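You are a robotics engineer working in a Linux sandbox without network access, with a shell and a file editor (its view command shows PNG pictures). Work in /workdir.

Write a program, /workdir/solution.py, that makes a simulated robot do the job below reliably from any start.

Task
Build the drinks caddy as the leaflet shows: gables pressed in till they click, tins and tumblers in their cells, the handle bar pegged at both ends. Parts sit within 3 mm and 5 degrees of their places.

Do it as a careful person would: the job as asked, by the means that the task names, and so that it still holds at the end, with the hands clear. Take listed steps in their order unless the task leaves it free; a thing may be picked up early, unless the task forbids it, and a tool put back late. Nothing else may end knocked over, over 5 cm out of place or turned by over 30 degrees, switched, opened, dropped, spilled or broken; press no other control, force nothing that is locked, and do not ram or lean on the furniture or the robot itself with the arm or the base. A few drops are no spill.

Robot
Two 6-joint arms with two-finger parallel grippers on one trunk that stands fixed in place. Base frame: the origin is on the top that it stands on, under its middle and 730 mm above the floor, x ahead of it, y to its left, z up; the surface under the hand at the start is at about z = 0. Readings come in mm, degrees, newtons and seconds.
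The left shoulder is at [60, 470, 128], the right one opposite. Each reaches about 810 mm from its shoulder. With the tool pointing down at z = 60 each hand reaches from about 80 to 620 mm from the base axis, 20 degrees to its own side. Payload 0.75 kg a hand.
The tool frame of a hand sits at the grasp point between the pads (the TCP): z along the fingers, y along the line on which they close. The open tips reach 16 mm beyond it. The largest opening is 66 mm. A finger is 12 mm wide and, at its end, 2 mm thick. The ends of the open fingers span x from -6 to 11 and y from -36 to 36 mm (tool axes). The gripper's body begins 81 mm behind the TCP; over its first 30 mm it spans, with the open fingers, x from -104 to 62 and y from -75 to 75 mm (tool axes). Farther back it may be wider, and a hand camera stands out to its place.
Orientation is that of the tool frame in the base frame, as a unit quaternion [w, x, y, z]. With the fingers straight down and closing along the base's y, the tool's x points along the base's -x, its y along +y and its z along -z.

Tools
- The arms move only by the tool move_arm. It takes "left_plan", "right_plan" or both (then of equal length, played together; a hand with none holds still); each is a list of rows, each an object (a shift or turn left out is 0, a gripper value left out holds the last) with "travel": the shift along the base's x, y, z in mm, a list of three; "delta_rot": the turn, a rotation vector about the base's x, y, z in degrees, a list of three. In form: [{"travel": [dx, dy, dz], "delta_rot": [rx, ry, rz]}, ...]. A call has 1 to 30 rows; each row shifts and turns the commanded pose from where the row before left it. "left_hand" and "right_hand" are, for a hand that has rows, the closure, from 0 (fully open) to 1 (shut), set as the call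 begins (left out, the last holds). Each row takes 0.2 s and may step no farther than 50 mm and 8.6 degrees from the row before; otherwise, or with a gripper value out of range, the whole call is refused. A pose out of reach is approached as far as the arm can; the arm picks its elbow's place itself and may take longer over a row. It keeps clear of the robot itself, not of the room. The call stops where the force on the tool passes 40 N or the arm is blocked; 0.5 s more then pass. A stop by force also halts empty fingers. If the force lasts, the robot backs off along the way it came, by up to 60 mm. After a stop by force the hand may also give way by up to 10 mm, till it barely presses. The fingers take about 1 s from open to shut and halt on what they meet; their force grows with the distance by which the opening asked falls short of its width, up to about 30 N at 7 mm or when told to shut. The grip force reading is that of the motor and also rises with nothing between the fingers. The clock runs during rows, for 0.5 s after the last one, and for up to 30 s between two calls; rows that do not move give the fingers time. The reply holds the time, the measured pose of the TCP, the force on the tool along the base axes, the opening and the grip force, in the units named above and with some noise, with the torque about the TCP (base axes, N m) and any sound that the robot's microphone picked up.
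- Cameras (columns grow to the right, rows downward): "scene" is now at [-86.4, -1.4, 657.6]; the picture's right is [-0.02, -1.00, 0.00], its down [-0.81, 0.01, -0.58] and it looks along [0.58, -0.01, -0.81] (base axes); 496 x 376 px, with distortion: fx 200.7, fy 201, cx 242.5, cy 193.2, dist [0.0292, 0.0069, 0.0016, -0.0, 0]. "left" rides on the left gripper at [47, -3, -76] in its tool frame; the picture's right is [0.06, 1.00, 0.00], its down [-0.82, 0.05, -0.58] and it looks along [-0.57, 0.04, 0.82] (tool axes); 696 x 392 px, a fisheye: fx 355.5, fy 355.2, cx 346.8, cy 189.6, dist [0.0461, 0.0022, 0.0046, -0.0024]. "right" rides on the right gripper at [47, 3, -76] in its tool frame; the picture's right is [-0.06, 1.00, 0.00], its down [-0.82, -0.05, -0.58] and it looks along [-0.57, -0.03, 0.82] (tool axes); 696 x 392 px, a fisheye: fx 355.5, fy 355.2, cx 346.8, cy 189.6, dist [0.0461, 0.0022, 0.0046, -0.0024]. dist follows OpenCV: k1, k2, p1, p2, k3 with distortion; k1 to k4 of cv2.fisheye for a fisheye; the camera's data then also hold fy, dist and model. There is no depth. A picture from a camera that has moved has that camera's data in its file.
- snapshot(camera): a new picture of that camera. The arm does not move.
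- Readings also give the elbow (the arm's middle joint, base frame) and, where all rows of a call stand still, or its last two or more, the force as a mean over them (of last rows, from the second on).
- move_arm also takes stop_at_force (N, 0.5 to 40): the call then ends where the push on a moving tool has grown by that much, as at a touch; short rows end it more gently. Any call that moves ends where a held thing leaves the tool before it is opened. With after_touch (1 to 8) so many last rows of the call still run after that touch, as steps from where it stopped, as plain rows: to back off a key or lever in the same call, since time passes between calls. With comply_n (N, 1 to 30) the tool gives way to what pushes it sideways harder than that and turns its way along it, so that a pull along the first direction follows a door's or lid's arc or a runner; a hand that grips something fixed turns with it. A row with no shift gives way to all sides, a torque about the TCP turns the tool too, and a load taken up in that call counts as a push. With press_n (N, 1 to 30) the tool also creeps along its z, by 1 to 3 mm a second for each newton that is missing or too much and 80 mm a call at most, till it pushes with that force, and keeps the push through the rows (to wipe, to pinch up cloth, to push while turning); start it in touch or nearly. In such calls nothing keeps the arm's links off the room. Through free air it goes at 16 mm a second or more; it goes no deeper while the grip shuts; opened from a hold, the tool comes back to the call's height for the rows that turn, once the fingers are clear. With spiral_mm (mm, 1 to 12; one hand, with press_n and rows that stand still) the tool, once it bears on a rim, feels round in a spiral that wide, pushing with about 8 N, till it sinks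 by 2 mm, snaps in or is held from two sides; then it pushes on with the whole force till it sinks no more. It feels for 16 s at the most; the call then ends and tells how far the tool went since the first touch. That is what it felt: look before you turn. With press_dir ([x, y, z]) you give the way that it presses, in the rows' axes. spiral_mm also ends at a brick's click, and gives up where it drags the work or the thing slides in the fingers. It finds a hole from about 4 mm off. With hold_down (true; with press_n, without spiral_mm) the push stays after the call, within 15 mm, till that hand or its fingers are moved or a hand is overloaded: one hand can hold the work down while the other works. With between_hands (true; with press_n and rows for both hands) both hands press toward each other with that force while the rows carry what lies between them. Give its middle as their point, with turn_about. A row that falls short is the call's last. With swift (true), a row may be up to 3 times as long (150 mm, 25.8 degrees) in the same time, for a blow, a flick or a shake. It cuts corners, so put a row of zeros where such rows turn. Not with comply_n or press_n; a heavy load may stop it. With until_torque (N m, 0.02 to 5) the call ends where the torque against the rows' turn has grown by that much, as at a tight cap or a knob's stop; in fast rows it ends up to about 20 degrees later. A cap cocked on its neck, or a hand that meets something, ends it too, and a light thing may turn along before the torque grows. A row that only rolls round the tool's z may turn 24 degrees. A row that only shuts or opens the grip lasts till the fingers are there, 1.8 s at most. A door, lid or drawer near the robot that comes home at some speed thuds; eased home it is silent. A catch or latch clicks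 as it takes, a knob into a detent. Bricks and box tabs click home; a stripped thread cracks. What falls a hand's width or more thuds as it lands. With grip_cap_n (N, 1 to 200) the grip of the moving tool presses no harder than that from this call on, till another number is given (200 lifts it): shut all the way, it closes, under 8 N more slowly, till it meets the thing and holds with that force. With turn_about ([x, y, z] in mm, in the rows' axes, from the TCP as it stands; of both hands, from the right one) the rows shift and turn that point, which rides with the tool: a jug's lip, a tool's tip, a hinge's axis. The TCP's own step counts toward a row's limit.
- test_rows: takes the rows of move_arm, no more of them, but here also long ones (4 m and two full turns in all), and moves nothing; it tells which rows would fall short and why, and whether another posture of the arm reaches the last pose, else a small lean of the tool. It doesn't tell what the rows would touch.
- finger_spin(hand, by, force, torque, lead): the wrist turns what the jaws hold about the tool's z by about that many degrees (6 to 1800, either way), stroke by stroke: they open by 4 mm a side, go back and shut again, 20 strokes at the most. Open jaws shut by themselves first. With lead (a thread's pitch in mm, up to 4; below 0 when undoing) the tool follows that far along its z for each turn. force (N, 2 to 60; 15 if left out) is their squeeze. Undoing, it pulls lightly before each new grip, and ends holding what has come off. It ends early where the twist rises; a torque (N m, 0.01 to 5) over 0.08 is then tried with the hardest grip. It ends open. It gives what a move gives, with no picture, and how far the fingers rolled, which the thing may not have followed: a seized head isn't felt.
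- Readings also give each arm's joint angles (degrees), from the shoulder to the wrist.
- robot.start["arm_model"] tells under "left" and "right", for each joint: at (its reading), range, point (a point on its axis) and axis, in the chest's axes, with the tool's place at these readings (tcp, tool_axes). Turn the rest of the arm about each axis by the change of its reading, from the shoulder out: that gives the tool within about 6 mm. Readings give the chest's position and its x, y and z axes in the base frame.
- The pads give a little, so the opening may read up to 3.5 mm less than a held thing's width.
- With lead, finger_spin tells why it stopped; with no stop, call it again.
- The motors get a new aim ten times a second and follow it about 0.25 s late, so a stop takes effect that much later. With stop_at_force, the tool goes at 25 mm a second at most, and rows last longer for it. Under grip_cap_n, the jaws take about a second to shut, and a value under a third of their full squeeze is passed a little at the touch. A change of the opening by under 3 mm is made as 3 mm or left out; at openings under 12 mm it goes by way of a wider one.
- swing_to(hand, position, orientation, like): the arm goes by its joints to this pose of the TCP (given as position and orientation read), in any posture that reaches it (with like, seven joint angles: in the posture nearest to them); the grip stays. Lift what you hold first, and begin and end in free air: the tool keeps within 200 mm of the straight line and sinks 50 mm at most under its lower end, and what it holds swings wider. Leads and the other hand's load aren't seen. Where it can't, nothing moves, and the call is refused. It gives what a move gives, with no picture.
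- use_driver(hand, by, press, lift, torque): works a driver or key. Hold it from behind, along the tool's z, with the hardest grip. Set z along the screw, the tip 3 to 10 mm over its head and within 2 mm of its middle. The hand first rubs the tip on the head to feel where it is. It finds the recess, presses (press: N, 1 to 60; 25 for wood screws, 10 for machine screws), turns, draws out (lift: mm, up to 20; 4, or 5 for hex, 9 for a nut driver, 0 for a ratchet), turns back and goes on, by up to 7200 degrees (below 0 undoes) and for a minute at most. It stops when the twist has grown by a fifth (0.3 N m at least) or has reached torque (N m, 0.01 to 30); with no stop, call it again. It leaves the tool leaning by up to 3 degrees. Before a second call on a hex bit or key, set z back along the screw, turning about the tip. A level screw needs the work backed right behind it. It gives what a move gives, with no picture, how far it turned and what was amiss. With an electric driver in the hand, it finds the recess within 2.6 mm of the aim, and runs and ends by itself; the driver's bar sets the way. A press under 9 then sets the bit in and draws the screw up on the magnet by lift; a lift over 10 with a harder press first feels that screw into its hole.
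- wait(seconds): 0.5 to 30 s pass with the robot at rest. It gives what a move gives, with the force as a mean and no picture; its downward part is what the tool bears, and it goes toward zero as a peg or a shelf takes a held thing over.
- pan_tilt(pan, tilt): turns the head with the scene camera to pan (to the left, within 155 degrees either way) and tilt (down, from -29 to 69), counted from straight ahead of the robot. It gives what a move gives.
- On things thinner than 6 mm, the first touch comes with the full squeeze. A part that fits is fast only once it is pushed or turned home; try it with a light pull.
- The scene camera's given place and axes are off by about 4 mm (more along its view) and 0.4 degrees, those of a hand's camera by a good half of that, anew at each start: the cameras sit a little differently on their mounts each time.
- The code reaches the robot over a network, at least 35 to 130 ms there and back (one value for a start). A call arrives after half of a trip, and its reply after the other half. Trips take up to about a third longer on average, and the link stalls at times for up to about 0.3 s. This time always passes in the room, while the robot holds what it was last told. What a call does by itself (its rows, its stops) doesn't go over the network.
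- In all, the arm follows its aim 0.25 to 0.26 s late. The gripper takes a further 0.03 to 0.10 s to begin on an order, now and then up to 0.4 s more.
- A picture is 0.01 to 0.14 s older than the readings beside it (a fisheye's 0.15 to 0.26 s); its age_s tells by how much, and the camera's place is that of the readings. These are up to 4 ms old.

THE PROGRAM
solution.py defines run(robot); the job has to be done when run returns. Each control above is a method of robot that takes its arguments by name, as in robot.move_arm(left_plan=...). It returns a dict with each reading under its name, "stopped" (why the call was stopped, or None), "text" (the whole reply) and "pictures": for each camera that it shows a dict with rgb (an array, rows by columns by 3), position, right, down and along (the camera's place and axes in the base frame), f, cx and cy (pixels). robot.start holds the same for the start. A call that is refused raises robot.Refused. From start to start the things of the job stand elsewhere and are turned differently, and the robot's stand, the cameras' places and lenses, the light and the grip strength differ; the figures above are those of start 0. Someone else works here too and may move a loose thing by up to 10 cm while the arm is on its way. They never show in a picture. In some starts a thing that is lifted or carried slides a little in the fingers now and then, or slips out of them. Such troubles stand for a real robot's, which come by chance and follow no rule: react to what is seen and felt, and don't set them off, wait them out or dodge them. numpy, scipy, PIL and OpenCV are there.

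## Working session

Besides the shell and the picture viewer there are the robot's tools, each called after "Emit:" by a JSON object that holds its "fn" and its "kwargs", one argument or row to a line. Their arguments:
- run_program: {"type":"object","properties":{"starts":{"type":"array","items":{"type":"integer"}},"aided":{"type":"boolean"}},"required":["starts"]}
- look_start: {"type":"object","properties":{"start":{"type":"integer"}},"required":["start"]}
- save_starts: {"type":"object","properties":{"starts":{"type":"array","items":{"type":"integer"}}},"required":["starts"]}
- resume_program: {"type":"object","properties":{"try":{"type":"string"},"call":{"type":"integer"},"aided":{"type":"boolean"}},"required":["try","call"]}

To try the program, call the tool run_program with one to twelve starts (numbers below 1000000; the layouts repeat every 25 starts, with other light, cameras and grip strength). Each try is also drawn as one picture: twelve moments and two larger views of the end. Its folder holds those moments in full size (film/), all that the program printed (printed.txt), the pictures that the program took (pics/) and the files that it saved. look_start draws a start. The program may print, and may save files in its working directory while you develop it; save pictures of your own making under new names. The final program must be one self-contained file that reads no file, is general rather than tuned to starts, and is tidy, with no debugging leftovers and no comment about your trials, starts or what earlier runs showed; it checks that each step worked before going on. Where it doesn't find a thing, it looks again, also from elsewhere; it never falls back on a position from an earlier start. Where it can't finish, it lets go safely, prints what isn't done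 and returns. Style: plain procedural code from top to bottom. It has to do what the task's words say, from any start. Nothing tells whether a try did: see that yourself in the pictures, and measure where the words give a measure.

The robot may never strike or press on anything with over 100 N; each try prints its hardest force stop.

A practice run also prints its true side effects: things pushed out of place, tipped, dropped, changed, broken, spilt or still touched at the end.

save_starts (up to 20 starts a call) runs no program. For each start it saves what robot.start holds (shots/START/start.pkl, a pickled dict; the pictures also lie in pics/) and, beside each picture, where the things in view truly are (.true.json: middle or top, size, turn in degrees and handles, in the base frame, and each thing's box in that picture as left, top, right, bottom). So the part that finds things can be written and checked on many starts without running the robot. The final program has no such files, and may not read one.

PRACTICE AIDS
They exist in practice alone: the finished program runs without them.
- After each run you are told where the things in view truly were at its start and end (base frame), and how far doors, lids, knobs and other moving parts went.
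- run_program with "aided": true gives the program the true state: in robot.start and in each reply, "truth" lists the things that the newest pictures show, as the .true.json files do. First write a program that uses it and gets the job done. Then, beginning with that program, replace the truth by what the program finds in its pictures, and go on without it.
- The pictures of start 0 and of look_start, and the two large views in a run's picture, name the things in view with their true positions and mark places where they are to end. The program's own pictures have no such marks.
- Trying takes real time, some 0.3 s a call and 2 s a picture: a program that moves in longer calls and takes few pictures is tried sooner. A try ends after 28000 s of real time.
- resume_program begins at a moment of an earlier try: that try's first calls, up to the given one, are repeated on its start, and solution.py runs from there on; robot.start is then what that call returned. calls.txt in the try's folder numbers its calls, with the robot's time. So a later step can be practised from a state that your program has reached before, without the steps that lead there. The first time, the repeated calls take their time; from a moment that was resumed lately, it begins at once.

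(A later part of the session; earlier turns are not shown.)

```bash
cd /workdir && cat src/g_planning.py
```

```text
# ---------------------------------------------------------------- choosing holds
#
# A grip is the tool's pose in a part's frame. Of each kind's sets of grips, the first is the one with
# which it is set in; the others serve to pick it up where it lies awkwardly, and to hand it over.

PAD = np.array([2.5, 0.0, 10.0])
TILTS = (0, 15, -15, 30, -30, 45, -45)
ALL_ROUND = range(-150, 181, 30)
ACROSS_Z = (rx(90), rx(90) @ rz(180))
ACROSS_X = (rx(90) @ rz(90), rx(90) @ rz(-90))


def grip_set(width, opening, spots, tilts, frames=(np.eye(3),)):
    """Grips that close along a frame's y and lean about it, with the middle of the pads on one of the spots."""
    choices = list(itertools.product(np.array(spots, float), tilts, frames))
    return Record(width=width, opening=opening,
                  grips=np.array([pose(spot, frame @ ry(tilt) @ DOWN) @ pose(-PAD) for spot, tilt, frame in choices]),
                  costs=np.array([0.3 * min(60, abs(tilt - tilts[0])) + 0.4 * norm(np.abs(spot) - np.abs(spots[0]))
                                  for spot, tilt, _ in choices]))


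def handling(way, gates, slack, hover, step, *sets, skew=0, retreat=45):
    """The way out of a kind's seat; how far out it passes narrow openings, and how far off it may be there;
    how far before the first it is measured; the turns that leave it the same; its sets of grips;
    the turn with which it is brought there; and how far the fingers draw back from it."""
    return Record(way=np.array(way, float), gates=gates, slack=slack, hover=hover, sets=sets, round=step < 180,
                  turns=np.array([pose(R=rz(angle)) for angle in range(0, 360, step)]), retreat=retreat,
                  arrival=pose((gates[0] + hover) * np.array(way), rz(skew)))


def face_spots(xs, zs):
    return [(side * x, 0, z) for z in zs for x in xs for side in ((1, -1) if x else (1,))]


def board_handling(gate, slack, hover, spots, edge_spots, skew=0):
    return handling(UP, [gate], slack, hover, 180, grip_set(6, 24, spots, TILTS),
                    grip_set(50, 64, [(x, -5, 25) for x in edge_spots], (0, 20, -20), ACROSS_Z),
                    grip_set(6, 24, face_spots((14, 50), (17, 33)), ALL_ROUND), skew=skew)


def can_handling(height):
    return handling(UP, [50], 2.5, 45, 15, grip_set(53, 66, face_spots([0], (height - 16, height - 9)), TILTS + (60, -60)),
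                    grip_set(50, 66, face_spots([0], (18, 44, 70)), ALL_ROUND))


HANDLING = {
    "divider": board_handling(11, 1.0, 20, face_spots((14, 30, 45), (22, 33)), (13, -13)),
    "gable": handling(UP, [11], 1.0, 20, 180, grip_set(6, 24, face_spots([0], [90]), TILTS),
                      grip_set(42, 60, [(0, -5, 128)], (0, 20, -20), ACROSS_X),
                      grip_set(6, 24, face_spots((0, 20), (20, 60, 100)) + face_spots([52], [25]), ALL_ROUND), retreat=75),
    "middle rail": board_handling(25, 1.5, 45, face_spots((0, 12, 52), [33]), (0, 55, -55), skew=33),
    "side rail": board_handling(25, 1.5, 45, face_spots((0, 12, 55), [33]), (0, 60, -60)),
    "orange tin": can_handling(88), "lemon tin": can_handling(88), "berry tin": can_handling(88),
    "tumbler": can_handling(84),
    "bar": handling([-1, 0, 0], [228, 30], 1.6, 20, 180, grip_set(16, 36, [(-115, 0, 3)], (-35, -25, -45)),
                    grip_set(16, 36, face_spots((0, 60), [2]), TILTS), grip_set(16, 36, [(0, -2, 0)], TILTS, ACROSS_Z)),
    "peg": handling(UP, [30], 0.9, 20, 15, grip_set(16, 28, face_spots([0], (17, 20, 13)), TILTS + (60, -60, 90, -90)),
                    grip_set(52, 64, [(0, -2, 0), (0, -3.5, 0)], (0, 15, -15), ACROSS_Z),
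                    grip_set(6, 16, face_spots([0], [-10]), ALL_ROUND)),
}
SEATS = {
    "divider": [pose([x, 0, 0], rz(90)) for x in (-33, 33)],
    "gable": [pose([x, 0, 0], rz(90)) for x in (-99, 99)],
    "middle rail": [pose()],
    "side rail": [pose([0, y, 0]) for y in (-66, 66)],
    "orange tin": [pose([-66, 33, 0])], "lemon tin": [pose([0, 33, 0])], "berry tin": [pose([66, 33, 0])],
    "tumbler": [pose([x, -33, 0]) for x in (-66, 0, 66)],
    "bar": [pose([0, 0, HOLE_HEIGHT])],
    "peg": [pose([x, 0, HOLE_HEIGHT + 4]) for x in (-111, 111)],
}
CANS = ("orange tin", "lemon tin", "berry tin", "tumbler")
LEAST_ROOM = 1.0
HANDOVER_COST = 40.0
PALM_CORNERS = np.array([[0, -77, -70], [0, 77, -70], [64, 0, -80], [-106, 0, -82], [-106, 0, -138], [0, 0, -200], [0, 0, 0]])


def pick_poses(part, grips):
    """For each grip and turn: the tool's poses before the grasp, at it, and after the lift."""
    T = part.T @ HANDLING[part.kind].turns @ grips[:, None]
    return np.stack([T @ pose(-50 * UP), T, pose(45 * UP) @ T], 2)


def place_poses(kind, seat, grips):
    """For each grip and turn: the tool's poses from before the entry to the seat, and after letting go."""
    rules = HANDLING[kind]
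    shorts = np.linspace(rules.gates[0] + rules.hover, 0, 2 + rules.gates[0] // 70)
    poses = [seat @ rules.turns @ T @ grips[:, None] for T in [rules.arrival] + [pose(short * rules.way) for short in shorts]]
    return np.stack(poses + [poses[-1] @ pose(-rules.retreat * UP)], 2)


def reach_costs(job, arm, poses):
    """The postures for rows of poses, and for each row a cost that grows near the joints' limits.

    It is infinite where the arm cannot get there, or would plainly meet the room or the head's post."""
    paths = postures(arm, poses)
    spare = spare_of(paths).min(-1)
    swing, raised = np.radians(paths[..., 0]), np.radians(paths[..., 1])
    bend = SHOULDER[arm.hand][:2] + ELBOW[2] * np.sin(raised)[..., None] * np.stack([np.cos(swing), np.sin(swing)], -1)
    palm = poses[..., None, :3, 3] + PALM_CORNERS @ np.swapaxes(poses[..., :3, :3], -1, -2)
    free = (bend @ WALL_WAYS.T < job.walls - BEND_RADIUS - 4).all(-1)
    free &= (((palm[..., 0] > 60) | (np.abs(palm[..., 1]) > 60)) & (above_ground(job, palm) > 5)).all(-1)
    smooth = np.abs(np.diff(paths, axis=-2)).max((-1, -2), initial=0) < 45
    return paths, np.where((spare > 3) & smooth & free.all(-1), 150 / np.maximum(spare - 1, 1), np.inf)


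def best_row(job, arm, poses, points, bodies):
    """The cost and the number of the row of poses that is easiest to reach and leaves most room."""
    paths, costs = reach_costs(job, arm, poses)
    best = (np.inf, 0)
    for row in np.argsort(costs):
        if costs[row] >= best[0]:
            break
        room = clearance(job, arm, paths[row], points, bodies, 10)
        if room > LEAST_ROOM:
            best = min(best, (costs[row] + 60 / room - 6, row))
    return best


def fits_round(part, grip, opening):
    return depth_in(part.shape, apply(grip, hand_points(opening))).min() > LEAST_ROOM


def pick_choice(job, arm, part, hold, number, ignored=()):
    """How an arm would pick a part up with one of a set's grips, and at what cost."""
    grip, cost, row = hold.grips[number], np.inf, 0
    if fits_round(part, grip, hold.opening):
        cost, row = best_row(job, arm, pick_poses(part, grip[None])[0], hand_points(hold.opening),
                             fixed_obstacles(job, [part, *ignored]))
    cost += 25 * sum(plan.part is part and plan.arm is arm and (plan.grip == grip).all() for plan in job.failed_picks)
    return Record(cost=cost + hold.costs[number], part=part, arm=arm, hold=hold, grip=grip, turn=HANDLING[part.kind].turns[row])


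def place_choice(job, arm, part, seat, grip):
    """What it costs to set a part in with a grip, and how it is best turned in its seat."""
    rules = HANDLING[part.kind]
    cost, row = best_row(job, arm, place_poses(part.kind, job.floor.T @ seat, grip[None])[0],
                         hand_points(rules.sets[0].width + 4), fixed_obstacles(job, [part]))
    return Record(cost=cost, turn=rules.turns[row])


def cheapest(bounds, evaluate):
    """The cheapest of some choices, from lower bounds of their costs and a function for the whole; None if none will do."""
    best = Record(cost=np.inf)
    for bound, *choice in sorted(bounds, key=lambda item: item[0]):
        if bound >= best.cost:
            break
        best = min(best, evaluate(*choice), key=lambda found: found.cost)
    return best if best.cost < np.inf else None


def with_cost(choice, more):
    return Record(**dict(vars(choice), cost=choice.cost + more))


def plan_direct(job, part, seat):
    """The best way for one arm to pick a part up and set it into a seat."""
    hold = HANDLING[part.kind].sets[0]
    picks, places = pick_poses(part, hold.grips), place_poses(part.kind, job.floor.T @ seat, hold.grips)

    def evaluate(arm, number):
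        pick = pick_choice(job, arm, part, hold, number)
        return with_cost(pick, place_choice(job, arm, part, seat, pick.grip).cost if pick.cost < np.inf else 0)

    return cheapest([(cost, arm, number) for arm in job.arms.values() for number, cost in enumerate(
        hold.costs + reach_costs(job, arm, picks)[1].min(1) + reach_costs(job, arm, places)[1].min(1))], evaluate)


def finishing_costs(job, arm, part, seat):
    """For each set of grips: what is left to do once an arm holds a part with each of them."""
    sets = HANDLING[part.kind].sets
    costs = [hold.costs + 2 * HANDOVER_COST for hold in sets]
    for number, grip in enumerate(sets[0].grips):
        costs[0][number] = sets[0].costs[number] + min(2 * HANDOVER_COST, place_choice(job, arm, part, seat, grip).cost)
    return costs


def taking_over(part, giver_hold, giver_grip, costs):
    """The best grip for the other hand on a held part, given the costs of each set's grips; None if there is none."""
    rules = HANDLING[part.kind]
    giver = gripper_bodies(giver_grip, giver_hold.width)
    giver += [body for back in (0, 15, 30) for body in gripper_bodies(giver_grip @ pose(-back * UP), giver_hold.width + 6)[:2]]
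    turns, bounds = rules.turns[::1 + rules.round], []

    def rooms(points, grips):
        points = (points @ np.swapaxes(grips[..., :3, :3], -1, -2) + grips[..., None, :3, 3]).reshape(-1, 3)
        depths = np.min([depth_in(body.shape, apply(inverse(body.T), points)) for body in giver], axis=0)
        return depths.reshape(grips.shape[:-2] + (-1,)).min(-1)

    def evaluate(hold, number, turn, cost):
        grip, points = turn @ hold.grips[number], hand_points(hold.opening)
        points = np.vstack([points, points - 20 * UP, points - 40 * UP, hand_points(hold.width)])
        room = min(12, rooms(points, grip)) if fits_round(part, grip, hold.opening) else 0
        return Record(cost=cost + 60 / room - 5 if room > 2.5 else np.inf, hold=hold, grip=hold.grips[number], turn=turn)

    for hold, set_costs in zip(rules.sets, costs):
        grips = turns @ hold.grips[:, None]
        totals = set_costs[:, None] + 8 * (1 + grips[..., :3, 2] @ giver_grip[:3, 2])
        for number, row in np.argwhere(rooms(hand_points(hold.opening)[::9], grips) > 2.5):
            bounds.append((totals[number, row], hold, number, turns[row], totals[number, row]))
    return cheapest(bounds, evaluate)


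def plan_handover(job, part, seat):
    """The best way to pick a part up so that the other arm can take it over."""
    rules, bounds = HANDLING[part.kind], []
    for arm in job.arms.values():
        picks = [hold.costs + reach_costs(job, arm, pick_poses(part, hold.grips))[1].min(1) for hold in rules.sets]
        if min(costs.min() for costs in picks) < np.inf:
            rest = finishing_costs(job, job.arms[OTHER[arm.hand]], part, seat)
            bounds += [(cost + rest[0].min() + HANDOVER_COST, arm, hold, number, rest)
                       for hold, costs in zip(rules.sets, picks) for number, cost in enumerate(costs)]

    def evaluate(arm, hold, number, rest):
        pick = pick_choice(job, arm, part, hold, number)
        over = taking_over(part, hold, pick.grip, rest) if pick.cost < np.inf else None
        return with_cost(pick, HANDOVER_COST + over.cost if over else np.inf)

    return cheapest(bounds, evaluate)


def plan_transfer(job, part, seat):
    """The best arm, grip and turn for picking up a part that is to go into a seat; None if there is none."""
    plan = plan_direct(job, part, seat)
    if plan is None or plan.cost > HANDOVER_COST + 30:
        plan = min(filter(None, (plan, plan_handover(job, part, seat))), key=lambda plan: plan.cost, default=None)
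    if plan:
        plan.seat = seat
    return plan


def plan_meeting(job, giver, taker, taker_grip):
    """The pose of a held part at which both arms are at ease while it changes hands; None if there is none."""
    part, bodies = giver.holds, fixed_obstacles(job, [giver.holds])
    random = np.random.default_rng(4)
    T = np.tile(np.eye(4), (6000, 1, 1))
    T[:, :3, :3] = Rotation.from_quat(random.normal(size=(len(T), 4))).as_matrix()
    middles = random.uniform([240, -120, 150], [460, 200, 280], (len(T), 3))
    T[:, :3, 3] = middles - T[:, :3, :3] @ (giver.grip + taker_grip)[:3, 3] / 2
    rows = [np.stack([T @ grip, T @ grip @ pose(-back * UP)], 1) for grip, back in ((giver.grip, 90), (taker_grip, 50))]
    (giving, costs), (taking, more) = (reach_costs(job, arm, poses) for arm, poses in zip((giver, taker), rows))
    over_caddy = (np.abs(apply(inverse(job.floor.T), middles)[:, :2]) < [140, 105]).all(1)
    costs = costs + more + 0.05 * middles[:, 2] + 8 * over_caddy + 0.02 * np.abs(giving[:, 0] - giver.q).max(1)
    for row in np.argsort(costs)[:min(80, np.isfinite(costs).sum())]:
        links = arm_bodies(giver, giving[row, 0])[3:]
        if min(clearance(job, giver, giving[row], hand_points(giver.opening, part, giver.grip), bodies),
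               clearance(job, taker, taking[row], hand_points(FULL_OPENING), bodies + links)) >= job.margin + 5:
            return T[row]
    return None


# ---------------------------------------------------------------- choosing where the caddy stands

OUTLINE = SHAPES["floor"].marks[SHAPES["floor"].marks[:, 2] < -11.9][::3]
FINE = 4.0


def flat_poses(spots):
    """Poses of the caddy from rows of x, y and heading."""
    T = np.tile(pose(12 * UP), spots.shape[:-1] + (1, 1))
    T[..., :2, 3] = spots[..., :2]
    T[..., :3, :3] = Rotation.from_rotvec(spots.reshape(-1, 3)[:, 2:] * UP, degrees=True).as_matrix().reshape(T[..., :3, :3].shape)
    return T


def free_table(job):
    """For each spot of the table: how far it is to the nearest thing other than the caddy."""
    taken = cv2.resize(np.uint8(job.heights > 0), None, fx=CELL / FINE, fy=CELL / FINE, interpolation=cv2.INTER_NEAREST)
    outlines = [apply(body.T, body.shape.corners) for body in fixed_obstacles(job, group_of(job, job.floor))]
    for corners in outlines + [round_piece((100, 0)) + shoulder for shoulder in SHOULDER.values()]:
        cv2.fillConvexPoly(taken, cv2.convexHull(np.int32(((corners[:, :2] - CORNER) / FINE).round()[:, ::-1])), 1)
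    return np.float32(ndimage.distance_transform_edt(1 - taken) * FINE)


def room_on_table(free, spots):
    T = flat_poses(spots)
    points = T[..., None, :2, 3] + OUTLINE[:, :2] @ np.swapaxes(T[..., :2, :2], -1, -2)
    return sample(free, (points.reshape(-1, len(OUTLINE), 2) - CORNER)[..., ::-1] / FINE).min(1).reshape(spots.shape[:-1])


def stand_picks(job, part):
    """For each arm: the cost of picking a part up with each of its first grips, once the parts before it are gone."""
    kinds, hold = list(SEATS), HANDLING[part.kind].sets[0]
    gone = [body for body in job.bodies if body.kind in kinds[:kinds.index(part.kind) + 1] or body is job.floor]
    return [np.array([pick_choice(job, arm, part, hold, number, gone).cost for number in range(len(hold.grips))])
            for arm in job.arms.values()]


def stand_places(job, kind, seat, stands):
    """For each arm, pose of the caddy and first grip: roughly what it costs to set a part into a seat."""
    rules, kinds = HANDLING[kind], list(SEATS)
    rows = place_poses(kind, seat, rules.sets[0].grips)[:, ::1 + 2 * rules.round]
    built = [new_body(other, T) for other in kinds[:kinds.index(kind) + 1] for T in SEATS[other] if norm(gap(T, seat)[:3]) > 1]
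    points = hand_points(rules.sets[0].width + 4)
    costs = np.full((2, len(stands), len(rows)), np.inf)
    for number, row in itertools.product(range(len(rows)), range(rows.shape[1])):
        balls = np.vstack([apply(T, points) for T in rows[number, row]])
        if room_for(NOWHERE, balls, np.zeros(len(balls)), built, 2 * LEAST_ROOM) > LEAST_ROOM:
            for arm, arm_costs in zip(job.arms.values(), costs):
                found = reach_costs(job, arm, stands[:, None] @ rows[number, row, :-1])[1]
                arm_costs[:, number] = np.minimum(arm_costs[:, number], found)
    return costs


def parts_of(job, *kinds):
    return [body for body in job.bodies if body.kind in kinds]


def open_seats(job, kind):
    return [seat for seat in job.seats[kind]
            if not any(body.done and body.kind == kind and norm(gap(body.seat, seat)[:3]) < 20 for body in job.bodies)]


def loose_parts(job, kind):
    return [body for body in placed_bodies(job) if body.kind == kind and not body.done]


def work_costs(job, kind, stands):
    """For each pose of the caddy: how hard it would be to put in the loose parts of a kind."""
    parts, seats, hold = loose_parts(job, kind), open_seats(job, kind), HANDLING[kind].sets[0]
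    if not seats:
        return np.zeros(len(stands))
    places = [stand_places(job, kind, seat, stands) for seat in seats]
    costs = np.array([[np.minimum(HANDOVER_COST + 25 + (place + hold.costs).min((0, 2)), 250) for place in places]] * len(seats))
    for i, part in enumerate(parts):
        picks = np.array(stand_picks(job, part))
        costs[i] = np.minimum(costs[i], [(place + picks[:, None]).min((0, 2)) for place in places])
    return np.min([sum(costs[i, j] ** 2 for i, j in enumerate(order)) for order in itertools.permutations(range(len(seats)))], axis=0)


def next_transfer(job, kind):
    """The plan for the part of a kind that is best put in next; None if there is none."""
    parts, seats = loose_parts(job, kind), open_seats(job, kind)
    plans = [[plan_transfer(job, part, seat) for seat in seats] for part in parts]
    orders = [[plans[i][j] for i, j in enumerate(order)] for order in itertools.permutations(range(len(seats)), len(parts))]
    best = min(orders, key=lambda order: sum(plan.cost if plan else 200 for plan in order), default=[])
    if kind == "peg" and len(seats) > 1:
        outer = np.sign(parts_of(job, "bar")[0].seat[0, 3])
        best = [plan for row in ([best] + plans) for plan in row if plan and plan.seat[0, 3] * outer >= 0][:1]
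    return min(filter(None, best), key=lambda plan: plan.cost, default=None)


def spot_of(T):
    return np.r_[T[:2, 3], heading(T[:3, 0])]


def drag_route(free, start, goal, spots):
    """The places on the roomiest way, with one bend, along which the caddy can slide to a goal; None if there is none."""
    bends = np.vstack([(start + goal) / 2, spots[np.random.default_rng(3).permutation(len(spots))[:300]]])
    bends[:, 2] = bends[0, 2] + wrap(bends[:, 2] - bends[0, 2], 180)
    shares = np.linspace(0, 1, 9)[1:, None]
    ways = np.concatenate([start + (bends[:, None] - start) * shares, bends[:, None] + (goal - bends[:, None]) * shares], 1)
    room = room_on_table(free, ways).min(1)
    length = (np.linalg.norm((bends - start) * [1, 1, 2], axis=1) + np.linalg.norm((goal - bends) * [1, 1, 2], axis=1))
    best = np.argmax(np.minimum(room, 20) - length / 25 - 100 * (room < min(10, room_on_table(free, start[None])[0] - 1)))
    return ways[best] if room[best] >= min(10, room_on_table(free, start[None])[0] - 1) else None


def better_stands(job):
    """Ways to slide the caddy to where the rest of the job is clearly easier, best first."""
    free, here = free_table(job), spot_of(job.floor.T)
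    spots = np.array(list(itertools.product(range(190, 360, 20), range(-60, 260, 20), range(-90, 90, 10))), float)
    spots = np.vstack([here, spots[room_on_table(free, spots) > 16]])
    spots[:, 2] = here[2] + wrap(spots[:, 2] - here[2], 180)
    halves = (0,) if any(body.done and body.kind in CANS for body in job.bodies) else (0, 180)
    costs = np.min([sum(work_costs(job, kind, flat_poses(spots + [0, 0, half])) for kind in CANS) for half in halves], axis=0)
    costs += sum(work_costs(job, kind, flat_poses(spots)) for kind in SEATS if kind not in CANS)
    costs[1:] += 500 + 3 * np.linalg.norm((spots[1:] - here) * [1, 1, 2], axis=1)
    for number in np.argsort(costs)[:40]:
        if number == 0:
            return
        way = drag_route(free, here, spots[number], spots)
        if way is not None:
            yield way
```

```bash
cd /workdir && cat src/h_measuring.py
```

```text
# ---------------------------------------------------------------- measuring with the hand cameras

PLAY = {"divider": [0.3, 0.3, 0.3, 1.2, 0.2, 0.2], "gable": [0.3, 0.3, 0.3, 1, 0.2, 0.2],
        "middle rail": [0.3, 0.3, 0.3, 0.5, 0.2, 0.1], "side rail": [0.3, 0.3, 0.3, 0.5, 0.2, 0.1],
        "bar": [0.7, 0.3, 0.3, 1, 0.1, 0.1], "peg": [0.5, 0.5, 1, 1, 1, 0]}
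CAN_PLAY, RACK_PLAY = [1, 1, 0.3, 0.2, 0.2, 0], [3, 0.5, 0.3, 1.5, 0.2, 0.4]
SEEN, FOUND = 0.25, 0.35


def group_freedoms(job, base, doubt):
    """How a thing on the table, and each part that it carries, may be off. The parts start from their seats."""
    group = group_of(job, base)
    put_group(job, base, base.T)
    swing = 1.5 * math.degrees(doubt / norm(base.shape.high - base.shape.low))
    rise, tilt = max(1, 0.3 * doubt), 2 if base.kind == "peg" else max(0.2, 0.04 * doubt)
    if abs(wrap(lean(base.T), 90)) > 8:
        rise, tilt = doubt, swing
    middle = pose(apply(base.T, (base.shape.low + base.shape.high) / 2))
    whole = freedom([doubt, doubt, rise, tilt, tilt, swing * (lean(base.T) > 8 or base.kind not in CANS)], group, frame=middle)
    return [whole] + [freedom(PLAY.get(part.kind, CAN_PLAY) if part.done else RACK_PLAY, [part]) for part in group[1:]]


def reaches_for(views, T, doubt):
    """How many pixels to either side of its expected place an edge is looked for, round by round."""
    grain = min(norm(T[:3, 3] - view.T[:3, 3]) / view.focus[0] for view in views)
    return int(min(30, max(6, 2.5 * doubt / grain))), 4, 3


def refine(job, base, views, doubt, tries=0):
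    """Fits a thing and what it carries to pictures. The second picture's camera may be off against the first."""
    views = [Record(**dict(vars(view), screens=[Record(**vars(screen)) for screen in view.screens])) for view in views]
    freedoms = group_freedoms(job, base, doubt)
    freedoms += [freedom([2, 2, 2, 0.4, 0.4, 0.4], views=[view], frame=base.T) for view in views[1:]]
    return fit_widely(views, group_of(job, base), placed_bodies(job), freedoms, reaches_for(views, base.T, doubt), tries)


def note_seat(part):
    part.seat = inverse(part.base.T) @ part.T


def confirm(job, part, views, doubt):
    """Fits a thing to pictures. If it is not where it was, it is looked for round there, and the step ends."""
    base = part.base or part
    before = base.T
    if support(refine(job, base, views, doubt, tries=10), part) > FOUND:
        return note_seat(part) if part.base else None
    put_group(job, base, before)
    lose(job, base)
    if find_standing(job, base, views[0], before[:3, 3] - 220, before[:3, 3] + 220) or not part.base:
        if part.T is None or support(refine(job, base, views[:1], 2), part) > FOUND:
            raise Trouble(f"the {part.kind} is not where it was")
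    put_group(job, base, before if base.T is None else base.T)
    lose(job, part)
    raise Trouble(f"the {part.kind} is gone from its place")


def hidden_share(eye, points, bodies):
    distances = np.linalg.norm(points - eye, axis=1)
    return (cast(bodies, eye, unit(points - eye))[0] < distances - 2).mean()


def telling_viewpoints(job, arm, part, choices, cost, avoided=(), screens=()):
    """Free viewpoints that are cheap and from which little of a part is hidden, the best first."""
    points = apply(part.T, part.shape.marks[::1 + len(part.shape.marks) // 50])
    others = [body for body in placed_bodies(job) if body is not part] + list(screens)
    free = itertools.islice(free_viewpoints(job, arm, choices, cost, avoided), 40)
    return sorted(free, key=lambda choice: cost(choice) + 60 * hidden_share((choice.T @ arm.camera)[:3, 3], points, others))


def inspect(job, arm, part, near):
    """A picture of a part from a slanting viewpoint that lies near a posture."""
    def cost(choice):
        slant = 0.7 if HANDLING[part.kind].round else abs(rz(choice.azimuth)[:, 0] @ part.T[:3, 1])
        return 0.3 * np.abs(choice.q - near).max() + 0.1 * choice.distance + 40 * abs(slant - 0.7)

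    choices = viewpoints(job, arm, apply(part.T, part.shape.marks).mean(0), (50, 65, 80), (210, 250, 300))
    return look_from(job, arm, telling_viewpoints(job, arm, part, choices, lambda choice: cost(choice) + choice.dip // 80 * 15))


def watch(job, arm, focus, poses):
    """A picture from the other hand, brought to where it sees a point from the side and is clear of the arm's next poses."""
    def cost(choice):
        across = abs(rz(choice.azimuth)[:, 0] @ tool(arm)[:3, 1])
        return 0.05 * effort(watcher, choice.q) + 0.15 * choice.distance + 50 * (1 - across) + 0.5 * abs(choice.dip - 35)

    watcher = job.arms[OTHER[arm.hand]]
    choices = viewpoints(job, watcher, focus, (20, 35, 50), (180, 220, 270, 330), range(0, 360, 15))
    avoided = [body for q in postures(arm, poses) for body in arm_bodies(arm, q)]
    try:
        return look_from(job, watcher, telling_viewpoints(job, watcher, arm.holds, choices, cost, avoided, arm_bodies(arm)), travel)
    except NoWay:
        park(job, watcher)
        return look(job, watcher.hand)


def slip_freedom(arm, doubt):
    """How a held part may have slid between the pads."""
    return freedom([doubt, 0.3, doubt, 0.7, doubt, 0.7], [arm.holds], frame=tool(arm) @ pose(PAD))


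def measure_hold(job, arm, doubt, watched=None):
    """Measures the caddy and the held part against the hand that holds it, with both hand cameras."""
    part, views = arm.holds, [look(job, arm.hand), watched or look(job, OTHER[arm.hand])]
    freedoms = [slip_freedom(arm, doubt), freedom([3, 3, 3, 0.5, 0.5, 0.5], views=views[1:], frame=job.floor.T)]
    freedoms += group_freedoms(job, job.floor, doubt)
    result = fit_widely(views, group_of(job, job.floor) + [part], placed_bodies(job), freedoms, (int(4 + 3 * doubt), 4, 3))
    arm.grip = inverse(part.T) @ tool(arm)
    return result


def measure_offer(job, giver, doubt):
    """Measures a held part against the hand that is to take it over."""
    part, views = giver.holds, [look(job, OTHER[giver.hand]), look(job, giver.hand)]
    freedoms = [slip_freedom(giver, doubt), freedom([2, 2, 2, 0.5, 0.5, 0.5], [part], views[1:], tool(giver))]
    result = fit_widely(views, [part], placed_bodies(job), freedoms, (int(8 + 4 * doubt), 4, 3))
    giver.grip = inverse(part.T) @ tool(giver)
    return result


# ---------------------------------------------------------------- searching with the hand cameras

SEARCH_PATTERN = [np.zeros(3)] + [rz(angle)[:, 0] * radius for radius, angles in (
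    (130, (0, 120, 240, 60, 180, 300)), (250, range(0, 360, 30))) for angle in angles]


def rest_poses(part):
    """The ways in which a part comes to rest on the table; a peg also rests in its rack."""
    turns = [np.eye(3), rx(86.7 if part.kind == "tumbler" else 90)] + [rx(180)] * HANDLING[part.kind].round
    poses = [pose(-(part.shape.corners @ R[2]).min() * UP, R) for R in turns]
    return poses + ([shifted(poses[0], 14 * UP), shifted(poses[1], 10 * UP)] if part.kind == "peg" else [])


def patches(job, view, part):
    """Spots on the table where a picture shows a patch that may be the part, and that nothing known explains."""
    image = colour_map(view, part.shape.colour, expected_sight(view, placed_bodies(job)))
    mask = ndimage.binary_opening(image > 0.1, iterations=1 + 2 * view.fisheye)
    _, _, stats, middles = cv2.connectedComponentsWithStats(np.uint8(mask))
    rays = rays_through(view, middles)
    distances = (25 - view.T[2, 3]) / np.minimum(rays[:, 2], -0.2)
    spots = view.T[:3, 3] + rays * distances[:, None]
    sizes = stats[:, cv2.CC_STAT_AREA] * (distances / view.focus[0]) ** 2 / np.sort(part.shape.high - part.shape.low)[1:].prod()
    on_table = (spots[:, 0] > 0) & (spots[:, :2] @ WALL_WAYS.T < job.walls).all(1) & (rays[:, 2] < -0.3)
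    return list(spots[1:][(on_table & (sizes > 0.08) & (sizes < 2))[1:]])


def look_down(job, spot, distances, away_from=None):
    """A picture of a spot from above; if another is given, from a place well apart from that one's."""
    free = [arm for arm in job.arms.values() if not arm.holds]
    arm = job.arms[away_from.camera] if away_from else min(free, key=lambda arm: norm(spot - SHOULDER[arm.hand]))

    def cost(choice):
        apart = norm((choice.T @ arm.camera)[:3, 3] - away_from.T[:3, 3]) if away_from else 160
        return 0.1 * effort(arm, choice.q) + 0.3 * abs(apart - 160) + 0.5 * abs(choice.dip - 70)

    return look_from(job, arm, free_viewpoints(job, arm, viewpoints(job, arm, spot, (45, 58, 70, 85), distances), cost))


def find_in_views(job, part, views, spot):
    """Looks for a part, lying anyhow, in pictures of a spot; tells whether it was found."""
    radius = 25 + norm(part.shape.high - part.shape.low) / 2
    low, high = [*(spot[:2] - radius), 0], [*(spot[:2] + radius), 20 + radius]
    known, found = placed_bodies(job), []
    guesses = [T @ rest for rest in rest_poses(part) for T, _ in hunt(views, [new_body(part.kind, rest)], low, high, known)]
    askew = [T for T, _ in hunt(views, [new_body(part.kind, np.eye(4))], low, high, known, resting=False, count=3)]
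    for number, part.T in enumerate(guesses + askew):
        refine(job, part, views, 4)
        found.append((support(refine(job, part, views, 2), part) + 0.08 * (number < len(guesses)), part.T))
    best = max(found, key=lambda item: item[0], default=(0, None))
    part.T = best[1] if best[0] > 0.5 else None
    return part.T is not None


def search(job, parts, middle, looks, views=()):
    """Looks round a spot, ever farther out, and closely at each patch that may be one of some like parts."""
    def pictures():
        yield from views
        for step in SEARCH_PATTERN[:looks]:
            with contextlib.suppress(NoWay):
                yield look_down(job, (middle + step) * [1, 1, 0] + 20 * UP, (300, 360))

    missing, checked = [part for part in parts if part.T is None], []
    for view in pictures() if missing else ():
        for spot in sorted(patches(job, view, missing[0]), key=lambda spot: norm(spot - middle))[:4]:
            if all(norm(spot - other) > 25 for other in checked) and norm(spot - middle) < 150 + 15 * looks:
                checked.append(spot)
                with contextlib.suppress(NoWay):
                    first = look_down(job, spot, (210, 260) if missing[0].kind == "peg" else (300, 350))
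                    if find_in_views(job, missing[0], [first, look_down(job, spot, (210, 260, 310), first)], spot):
                        checked[-1] = missing.pop(0).T[:3, 3]
            if not missing:
                return
```

```bash
cd /workdir && cat src/i_handling.py src/k_job.py dev/x5.py dev/hook.py
```

```text
# ---------------------------------------------------------------- taking and handing over

def grasp(job, arm, part, hold, grip):
    """Goes the last stretch to a part and shuts the fingers on it; where that fails, they open and draw back."""
    set_opening(job, arm, hold.opening)
    target = part.T @ grip
    for back, pace in ((24, 12), (8, 8), (0, 4)):
        stopped = go(job, arm, target @ pose(-back * UP), pace)["stopped"]
        off = gap(np.eye(4), inverse(target) @ tool(arm))
        if stopped or off[2] + back < -4:
            back_off(job, arm, 50 - back)
            raise Trouble(f"the fingers met something on their way to the {part.kind}")
    set_opening(job, arm, 0)
    if abs(arm.opening - (hold.width - 1.5)) > 3.5:
        set_opening(job, arm, hold.opening)
        back_off(job, arm, 50)
        raise Trouble(f"the fingers did not get the {part.kind}")
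    arm.holds, arm.hold, arm.grip = part, hold, grip @ twist(off * [1, 0, 1, 0, 1, 0])
    part.base, part.done = None, False


def take(job, plan):
    """Looks at a part from the side and from before the grasp, grasps it and lifts it."""
    arm, part, planned = plan.arm, plan.part, plan.part.T
    first = inspect(job, arm, part, postures(arm, part.T @ plan.turn @ plan.grip))
    confirm(job, part, [first], 8)
    if norm(gap(planned, part.T)[:3]) > 15:
        raise Trouble(f"the {part.kind} is not where it was")
    job.failed_picks.append(plan)
    reach(job, arm, part.T @ plan.turn @ plan.grip @ pose(-50 * UP))
    confirm(job, part, [look(job, arm.hand)] + [first] * (part.kind == "peg"), 2)
    grasp(job, arm, part, plan.hold, plan.turn @ plan.grip)
    arm.grip = inverse(plan.turn) @ arm.grip
    job.failed_picks.clear()
    go(job, arm, shifted(tool(arm), 45 * UP), 10, free=False)


def let_go(job, arm, retreat):
    arm.holds = None
    set_opening(job, arm, arm.opening + 7)
    back_off(job, arm, retreat)


def hand_over(job, giver, seat):
    """Passes the held part to the other hand, in the grip that brings it nearest to its seat; returns that arm."""
    part, taker = giver.holds, job.arms[OTHER[giver.hand]]
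    over = taking_over(part, giver.hold, giver.grip, finishing_costs(job, taker, part, seat))
    meeting = plan_meeting(job, giver, taker, over.turn @ over.grip) if over else None
    if meeting is None:
        raise Trouble(f"the {part.kind} cannot change hands")
    reach(job, giver, meeting @ giver.grip)
    giver.grip = inverse(over.turn) @ giver.grip
    carry(giver)
    travel(job, taker, part.T @ over.grip @ pose(-50 * UP), winding=True, **closure(taker, FULL_OPENING))
    for doubt in (4, 1.5):
        if support(measure_offer(job, giver, doubt), part) < SEEN:
            raise Trouble(f"the {part.kind} does not show in the fingers")
        go(job, taker, part.T @ over.grip @ pose(-40 * UP), 8, still=2)
    grasp(job, taker, part, over.hold, over.grip)
    let_go(job, giver, 90)
    return taker


# ---------------------------------------------------------------- setting in

BAR_SHORT = 3.0


def goal(job, part, seat):
    """Where a part is to end. A peg goes where the bar's hole is."""
    if part.kind != "peg":
        return job.floor.T @ seat
    bar = apply(inverse(job.floor.T), parts_of(job, "bar")[0].T[:3, 3])
    return job.floor.T @ pose(bar * [1, 0, 0]) @ seat


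def offset(job, part, seat):
    """How far a part is short of its seat, and how far its leading end is off to the side."""
    way = HANDLING[part.kind].way
    T = inverse(goal(job, part, seat)) @ part.T
    end = -way * (-part.shape.corners @ way).max()
    off = apply(T, end) - end
    return off @ way, norm(off - (off @ way) * way)


def advance(job, arm, seat, short, pace, free=False):
    """Leads the held part along its way till it is that far short of its seat; tells by how much it stays behind."""
    part = arm.holds
    go(job, arm, goal(job, part, seat) @ pose(short * HANDLING[part.kind].way) @ arm.grip, pace, free=free)
    return offset(job, part, seat)[0] - short


def arrive(job, arm, seat):
    """Brings the held part before its seat, and measures it and the caddy there."""
    part, rules, caddy, grip = arm.holds, HANDLING[arm.holds.kind], job.floor.T, arm.grip
    reach(job, arm, goal(job, part, seat) @ rules.arrival @ grip)
    watched = watch(job, arm, apply(caddy @ seat, rules.gates[-1] * rules.way), place_poses(part.kind, caddy @ seat, grip[None])[0, 0])
    result = measure_hold(job, arm, 4, watched)
    if support(result, *group_of(job, job.floor)) < FOUND:
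        arm.grip = grip
        put_group(job, job.floor, caddy)
        lose(job, job.floor)
        raise Trouble("the caddy is not where it was")
    if support(result, part) < FOUND and support(measure_hold(job, arm, 9, watched), part) < SEEN:
        arm.grip = grip
        raise Trouble(f"the {part.kind} does not show in the fingers")
    if norm(gap(grip, arm.grip)) > 6:
        raise Trouble(f"the {part.kind} has slid in the fingers")


def pass_gate(job, arm, seat, gate):
    """Brings the held part through a narrow opening: it is measured before it, and drawn back where it meets the rim."""
    rules = HANDLING[arm.holds.kind]
    free, across = gate == rules.gates[0], np.cross(rules.way, [0, 1, 0])
    for attempt in range(7):
        advance(job, arm, seat, gate + 8, 8, free and not attempt)
        measure_hold(job, arm, 1.5)
        aimed = seat @ pose((attempt > 2) * turn(90 * attempt * rules.way) @ across)
        for beyond in (4.5, 2, 5, 2, 5, 2):
            advance(job, arm, aimed, gate + beyond, 3, free)
            if beyond == 2 and offset(job, arm.holds, aimed)[1] < rules.slack:
                break
        if advance(job, arm, aimed, gate - 6, 3) < 3.5:
            return
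    raise Trouble(f"the {arm.holds.kind} does not go in")


def press_down(job, arm, most):
    """Pushes the held part down ever harder, up to a force or till it clicks, and eases off."""
    clicks, q = job.clicks, postures(arm, shifted(tool(arm), -UP))
    for force in range(5, most + 1, 5):
        if bear_on(job, arm, q, -force * UP)["stopped"] or job.clicks > clicks:
            break
    bear_on(job, arm, arm.q, 0 * UP)


def bring_home(job, arm, seat):
    """Leads the held part the last stretch, and measures that it has got there. A gable has to click."""
    part, clicks = arm.holds, job.clicks
    end = BAR_SHORT if part.kind == "bar" else 0
    for attempt in range(4):
        if part.kind in CANS:
            advance(job, arm, seat, 7, 8, free=True)
            measure_hold(job, arm, 1.5)
            advance(job, arm, seat, 3, 3, free=True)
        advance(job, arm, seat, end or -1.5, 4)
        if part.kind == "gable" and job.clicks == clicks:
            press_down(job, arm, 30)
        elif attempt and part.kind != "bar" and offset(job, part, seat)[0] > 1.2:
            press_down(job, arm, 10)
        measure_hold(job, arm, 1.5)
        short, aside = offset(job, part, seat)
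        if job.clicks > clicks if part.kind == "gable" else max(abs(short - end), aside) < 1.6 + 0.3 * attempt:
            return
        advance(job, arm, seat, end + 5, 4)
    raise Trouble(f"the {part.kind} does not go home")


def set_in(job, arm, seat):
    """Leads the held part into its seat; where it does not go in, it is drawn out again."""
    rules = HANDLING[arm.holds.kind]
    arrive(job, arm, seat)
    try:
        advance(job, arm, seat, rules.gates[0] + rules.hover - 4, 12, free=True)
        for gate in rules.gates:
            pass_gate(job, arm, seat, gate)
        bring_home(job, arm, seat)
    except Trouble:
        if arm.holds:
            advance(job, arm, seat, rules.gates[0] + rules.hover, 8)
        raise


def draw_bar_home(job, arm, seat):
    """Slides the bar, by the peg that is in it, till the peg's head meets the gable."""
    bar, before = parts_of(job, "bar")[0], arm.holds.T[:3, 3]
    inward = -np.sign(seat[0, 3]) * job.floor.T[:3, 0]
    go(job, arm, shifted(job.floor.T @ seat @ arm.grip, inward), 2, free=False)
    bar.T = shifted(bar.T, (arm.holds.T[:3, 3] - before) @ inward * inward)
    note_seat(bar)


def slide_caddy(job, arm):
    """Slides the caddy, by the board that has just been set in, to where the rest of the job is easier."""
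    hold = inverse(job.floor.T) @ tool(arm)
    bodies, points = fixed_obstacles(job, group_of(job, job.floor)), hand_points(arm.opening)
    for way in better_stands(job):
        stops = [tool(arm)] + [shifted(T, (job.floor.T[2, 3] - T[2, 3] - 2) * UP) @ hold for T in flat_poses(way[[7, 15]])]
        try:
            path = [q for A, B in zip(stops, stops[1:]) for q in line(arm, A, B, 8)]
        except NoWay:
            continue
        if spare_of(np.array(path)).min() > 4 and clearance(job, arm, path[::2], points, bodies) > 5:
            park(job, job.arms[OTHER[arm.hand]])
            follow(job, arm, path, still=2, free=False)
            put_group(job, job.floor, tool(arm) @ inverse(hold))
            return True
    return False


# ---------------------------------------------------------------- the job

MOST_TROUBLES = 8


def new_job(robot):
    job = Record(robot=robot, arms={hand: new_arm(hand, robot.start) for hand in HANDS}, bodies=[], margin=30.0,
                 gains={camera: [] for camera in HANDS + ("scene",)}, head_error=np.eye(4), slid=False, clicks=0,
                 calibration=np.zeros(39), seats=dict(SEATS), failed_picks=[],
                 heights=np.zeros((110, 180)), walls=np.array([700.0, 570, 900]))

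    def add(kind, base=None, seat=None):
        job.bodies.append(Record(kind=kind, shape=SHAPES[kind], T=None, base=base, seat=seat, done=False, last_seen=None))
        return job.bodies[-1]

    job.floor = add("floor")
    job.racks = [add("plate rack"), add("rail rack")]
    for kind, y in zip(("divider", "divider", "gable", "gable"), PLATE_SLOTS):
        add(kind, job.racks[0], pose([0, y, 21]))
    for kind, y in zip(("middle rail", "side rail", "side rail"), RAIL_SLOTS):
        add(kind, job.racks[1], pose([0, y, 10]))
    for kind in ("bar", "orange tin", "lemon tin", "berry tin", "tumbler", "tumbler", "tumbler", "peg", "peg"):
        add(kind)
    return job


def search_pegs(job, looks):
    pegs = parts_of(job, "peg")
    last = [peg.last_seen[:3, 3] for peg in pegs if peg.T is None and peg.last_seen is not None]
    search(job, pegs, last[0] if last else apply(job.racks[1].T, [0, 50, 0]), looks)


def prepare(job):
    """Finds the parts, maps the room and calibrates the arms."""
    for _ in range(3):
        views = survey(job)
        if all(body.T is not None for body in [job.floor] + job.racks):
            break
    else:
        raise Trouble("the caddy's floor or a rack of its parts is not to be seen")
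    map_room(job, views)
    calibrate(job)
    job.margin = 15
    search_pegs(job, 4)


def find_missing(job, kind):
    """Looks for the caddy if it is lost, and for the missing parts of a kind if none is at hand."""
    missing = [] if loose_parts(job, kind) else [part for part in parts_of(job, kind) if part.T is None]
    views = survey(job) if job.floor.T is None or missing and kind != "peg" else []
    if job.floor.T is None:
        raise Trouble("the caddy is not to be seen")
    if missing and kind == "peg":
        search_pegs(job, len(SEARCH_PATTERN))
    elif missing and not loose_parts(job, kind):
        last = job.floor.T if missing[0].last_seen is None else missing[0].last_seen
        search(job, missing[:1], last[:3, 3], len(SEARCH_PATTERN), views)
    if not loose_parts(job, kind):
        raise Trouble(f"no {kind} is to be found")


def choose_tin_side(job):
    """The empty caddy is the same both ways round; the tins get the row that is easier to reach."""
    stands = np.array([job.floor.T, job.floor.T @ pose(R=rz(180))])
    if np.argmin(sum(work_costs(job, kind, stands) for kind in CANS)):
        job.seats.update({kind: [pose(-seat[:3, 3]) for seat in job.seats[kind]] for kind in CANS})


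def put_in(job, kind):
    """Puts one more part of a kind into the caddy, beginning with the one in hand if there is one."""
    find_missing(job, kind)
    if not any(arm.holds for arm in job.arms.values()):
        if kind in CANS and not any(can.done for can in parts_of(job, *CANS)):
            choose_tin_side(job)
        job.plan = next_transfer(job, kind)
        if job.plan is None:
            raise Trouble(f"no arm can get at the {kind}")
        take(job, job.plan)
    part, seat = job.plan.part, job.plan.seat
    arm = next(arm for arm in job.arms.values() if arm.holds)
    for _ in range(4):
        place = place_choice(job, arm, part, seat, arm.grip)
        if arm.hold is HANDLING[kind].sets[0] and place.cost < 2 * HANDOVER_COST:
            break
        arm = hand_over(job, arm, seat)
    else:
        raise Trouble(f"no arm can take the {kind} to its place")
    set_in(job, arm, seat @ place.turn)
    if kind == "peg" and len(open_seats(job, kind)) > 1:
        draw_bar_home(job, arm, seat @ place.turn)
    part.done, part.base, part.seat = True, job.floor, goal(job, part, seat) if kind == "peg" else job.floor.T @ seat
    part.seat = inverse(job.floor.T) @ (part.T if kind == "bar" else part.seat)
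    if kind == "divider" and not job.slid:
        job.slid = slide_caddy(job, arm)
    let_go(job, arm, HANDLING[kind].retreat)
    confirm(job, job.floor, [look(job, arm.hand)], 3)


def build(job):
    """Puts the parts in, in the leaflet's order. After a trouble it goes on from where things are."""
    troubles = 0
    while kinds := [kind for kind in SEATS if open_seats(job, kind)]:
        try:
            put_in(job, kinds[0])
            troubles = 0
        except Trouble as trouble:
            troubles += 1
            if troubles > MOST_TROUBLES:
                raise
            print(f"Trying again: {trouble}.")


def run(robot):
    job = new_job(robot)
    try:
        prepare(job)
        build(job)
        print("The caddy is built.")
    except Trouble as trouble:
        print(f"Giving up: {trouble}.")
    for arm in job.arms.values():
        park(job, arm)
MOST_TROUBLES=3
def run(robot):
  try:
    job=start_job(robot); build(job); P('BUILT')
    for a in job.arms.values(): park(job,a)
  except Exception: P(traceback.format_exc())
  P('cpu',time.process_time())
import sys; sys.path.insert(0,'/workdir/dev')
import dbg,time,traceback,pickle
cv2.setNumThreads(1)
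DBG=Record(n=0,job=None,t=0)
def P(*a):
    with open('log.txt','a') as f: print('[%d %.0f]'%(DBG.job.robot.n,DBG.t),*a,file=f)
def show(view,res,scale=2,gain=1.15):
    im=cv2.resize((view.rgb*gain).clip(0,255).astype(np.uint8),None,fx=scale,fy=scale,interpolation=cv2.INTER_CUBIC)
    for m in res.marks:
        if m.view is view:
            for u,h in zip(project(view,m.points),m.hits):
                cv2.circle(im,tuple(int(c) for c in np.round(((u+.5)*scale-.5)*16)),14,(0,255,255) if h else (255,0,255),-1,cv2.LINE_AA,4)
    return im[::-1,::-1].copy() if view.fisheye else im
def logged(f):
    def g(views,bodies,scene,freedoms,*a,**k):
        DBG.depth+=1
        try: r=f(views,bodies,scene,freedoms,*a,**k)
        finally: DBG.depth-=1
        fr=sys._getframe(1); who=fr.f_code.co_name
        if who=='refine': who=fr.f_back.f_code.co_name
        if DBG.depth or who in('find_standing','find_in_views'): return r
        DBG.n+=1; os.makedirs('fits',exist_ok=True)
        for i,v in enumerate(views): cv2.imwrite('fits/%03d_%d_%s.jpg'%(DBG.n,i,who),show(v,r)[...,::-1],[cv2.IMWRITE_JPEG_QUALITY,80])
        P('fit',DBG.n,who,' '.join('%s:%d'%(b.kind[:2],100*support(r,b)) for b in bodies),'err %.1f'%np.abs(r.errors).max(),'firm %.2f'%getattr(r,'firmness',0))
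        return r
    return g
DBG.depth=0; fit=logged(fit); fit_widely=logged(fit_widely)
_fiv=find_in_views
def find_in_views(job,part,views,spot):
    r=_fiv(job,part,views,spot); P('patch',spot.round(),part.kind,r and (part.T[:3,3].round(),part.T[:3,2].round(2)))
    if r: T=part.T; refine(job,part,views,0.5); part.T=T
    else:
        DBG.n+=1
        for i,v in enumerate(views): cv2.imwrite('fits/%03d_%d_miss.jpg'%(DBG.n,i),show(v,Record(marks=[]))[...,::-1])
    return r
_put=put_in
def put_in(job,kind):
    P('====',kind)
    try: _put(job,kind)
    except Trouble as t:
        P('TROUBLE',kind,t,[f.name for f in traceback.extract_tb(t.__traceback__)][2:6]); checkpoint(job); raise
    P('after',[(b.kind[:3],(inverse(job.floor.T@b.seat)@b.T)[:3,3].round(1)) for b in job.bodies if b.done and b.kind==kind],spot_of(job.floor.T).round()); checkpoint(job)
_ho=hand_over
def hand_over(job,giver,seat):
    P('handover from',giver.hand); return _ho(job,giver,seat)
_take=take_reading
def take_reading(job,r):
    DBG.t=r['t']
    if r['stopped']: P('STOP',r['stopped'][:150])
    for k in r:
        if not (k.startswith(("left","right","chest","head pan")) or "joints allow" in k or k in ('t','stopped','text','pictures')): P('KEY',k,r[k])
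    for l in r['text'].split('\n'):
        if 'click' in l or 'thud' in l: P('TEXT',l[:200])
    return _take(job,r)
_look=look
def look(job,camera):
    v=_look(job,camera)
    job.robot.note(T=v.T,screens=[(b.kind,b.T) for b in v.screens],qs={h:a.q+a.offsets for h,a in job.arms.items()},bases={h:a.base for h,a in job.arms.items()},op={h:a.opening for h,a in job.arms.items()},gain=np.median(job.gains[camera][-9:],axis=0),bodies=[(b.kind,b.T) for b in job.bodies],who=sys._getframe(1).f_code.co_name)
    return v
_new_job=new_job
def new_job(robot):
    DBG.job=_new_job(dbg.Log(robot)); return DBG.job
def checkpoint(job):
    robot=job.robot; job.robot=None
    shapes={id(s):k for k,s in SHAPES.items()}
    for b in job.bodies: b.shape=None
    keep={h:a.hold for h,a in job.arms.items()}
    for a in job.arms.values(): a.hold=[h is a.hold for h in HANDLING[a.holds.kind].sets].index(True) if a.holds else None
    fp=job.failed_picks; job.failed_picks=[]; pl=getattr(job,'plan',None); job.plan=pl and Record(part=pl.part,seat=pl.seat)
    pickle.dump(job,open('cp_%d.pkl'%(robot.n+DBG.off),'wb')); job.robot=robot; job.failed_picks=fp; job.plan=pl
    for h,a in job.arms.items(): a.hold=keep[h]
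    for b in job.bodies: b.shape=SHAPES[b.kind]
    P('checkpoint',robot.n+DBG.off)
DBG.off=0
def start_job(robot):
    if robot.start['t']>0:
        f=open('/workdir/dev/resume.txt').read().strip(); DBG.off=int(f.split('cp_')[1][:-4])
        log=dbg.Log(robot); job=DBG.job=pickle.load(open(f,'rb')); job.robot=log
        for b in job.bodies: b.shape=SHAPES[b.kind]
        for a in job.arms.values(): a.hold=HANDLING[a.holds.kind].sets[a.hold] if a.holds else None
        return job
    job=new_job(robot); prepare(job); P('walls',job.walls,[(b.kind[:6],None if b.T is None else b.T[:3,3].round()) for b in job.bodies if b.base is None])
    for h,a in job.arms.items(): P(h,a.offsets,gap(np.eye(4),a.mount),a.lag)
    checkpoint(job)
    return job
def rel(job,part,seat):
    T=inverse(goal(job,part,seat))@part.T; return np.r_[T[:3,3],turn_vector(T[:3,:3])].round(1)
_advance=advance
def advance(job,arm,seat,short,pace,free=False):
    r=_advance(job,arm,seat,short,pace,free); P('  at',short,rel(job,arm.holds,seat),arm.force); DBG.seat=seat; return r
_bear=bear_on
def bear_on(job,arm,q,force):
    r=_bear(job,arm,q,force); P('  bear',force,rel(job,arm.holds,DBG.seat),arm.force); return r
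_mh=measure_hold
def measure_hold(job,arm,doubt,watched=None):
    g=arm.grip; f=job.floor.T; r=_mh(job,arm,doubt,watched); P('  held moved',gap(g,arm.grip).round(1),'floor',gap(f,job.floor.T).round(1)); return r
_grasp=grasp
def grasp(job,arm,part,hold,grip):
    P('grasp',part.kind,arm.hand,hold.width,(part.T[:3,3]).round(1),'lean %.0f'%lean(part.T),'tool',(part.T@grip)[:3,2]); _grasp(job,arm,part,hold,grip); P('  got',gap(grip,arm.grip).round(1),arm.opening)
```

```bash
cd /workdir && ls runs | tail -5 && grep -v -E "joints allow|checkpoint" runs/027*/log.txt | grep -E "====|TROUBLE|after|STOP|KEY|grasp|handover|patch" | sed -e 's/  */ /g' -e 's/array//g' | cut -c1-190 | head -70
```

```text
023_start40
024_start40
025_start40
026_start40
027_start40
[0 0] ==== orange tin
[6 567] grasp orange tin left 53 [497.8 291.5 0.5] lean 0 tool [ 0.21 -0.17 -0.96]
[17 589] TROUBLE orange tin the orange tin has slid in the fingers ['set_in', 'arrive']
[17 589] ==== orange tin
[38 627] TROUBLE orange tin the floor is gone from its place ['confirm']
[38 627] ==== lemon tin
[53 656] grasp lemon tin left 53 [404.9 160.6 1.6] lean 0 tool [ 0. 0.01 -1. ]
[80 703] after [('lem', ([ 0.5, -0.5, 0. ]))] [210. 21. 59.]
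[80 703] ==== berry tin
[85 717] grasp berry tin left 53 [453.2 409.5 0.1] lean 0 tool [ 0. 0. -1.]
[121 780] TROUBLE berry tin the floor is gone from its place ['confirm']
[121 780] ==== tumbler
[136 812] grasp tumbler right 53 [ 435.9 -209.5 0.3] lean 0 tool [ 0. -0. -1.]
[163 862] TROUBLE tumbler the floor is gone from its place ['confirm']
[163 862] ==== tumbler
[176 892] TROUBLE tumbler the tumbler is gone from its place ['take', 'confirm']
[176 892] ==== tumbler
[181 904] grasp tumbler right 53 [407.5 -72.5 -1. ] lean 0 tool [ 0. -0. -1.]
[208 952] TROUBLE tumbler the floor is gone from its place ['confirm']
```

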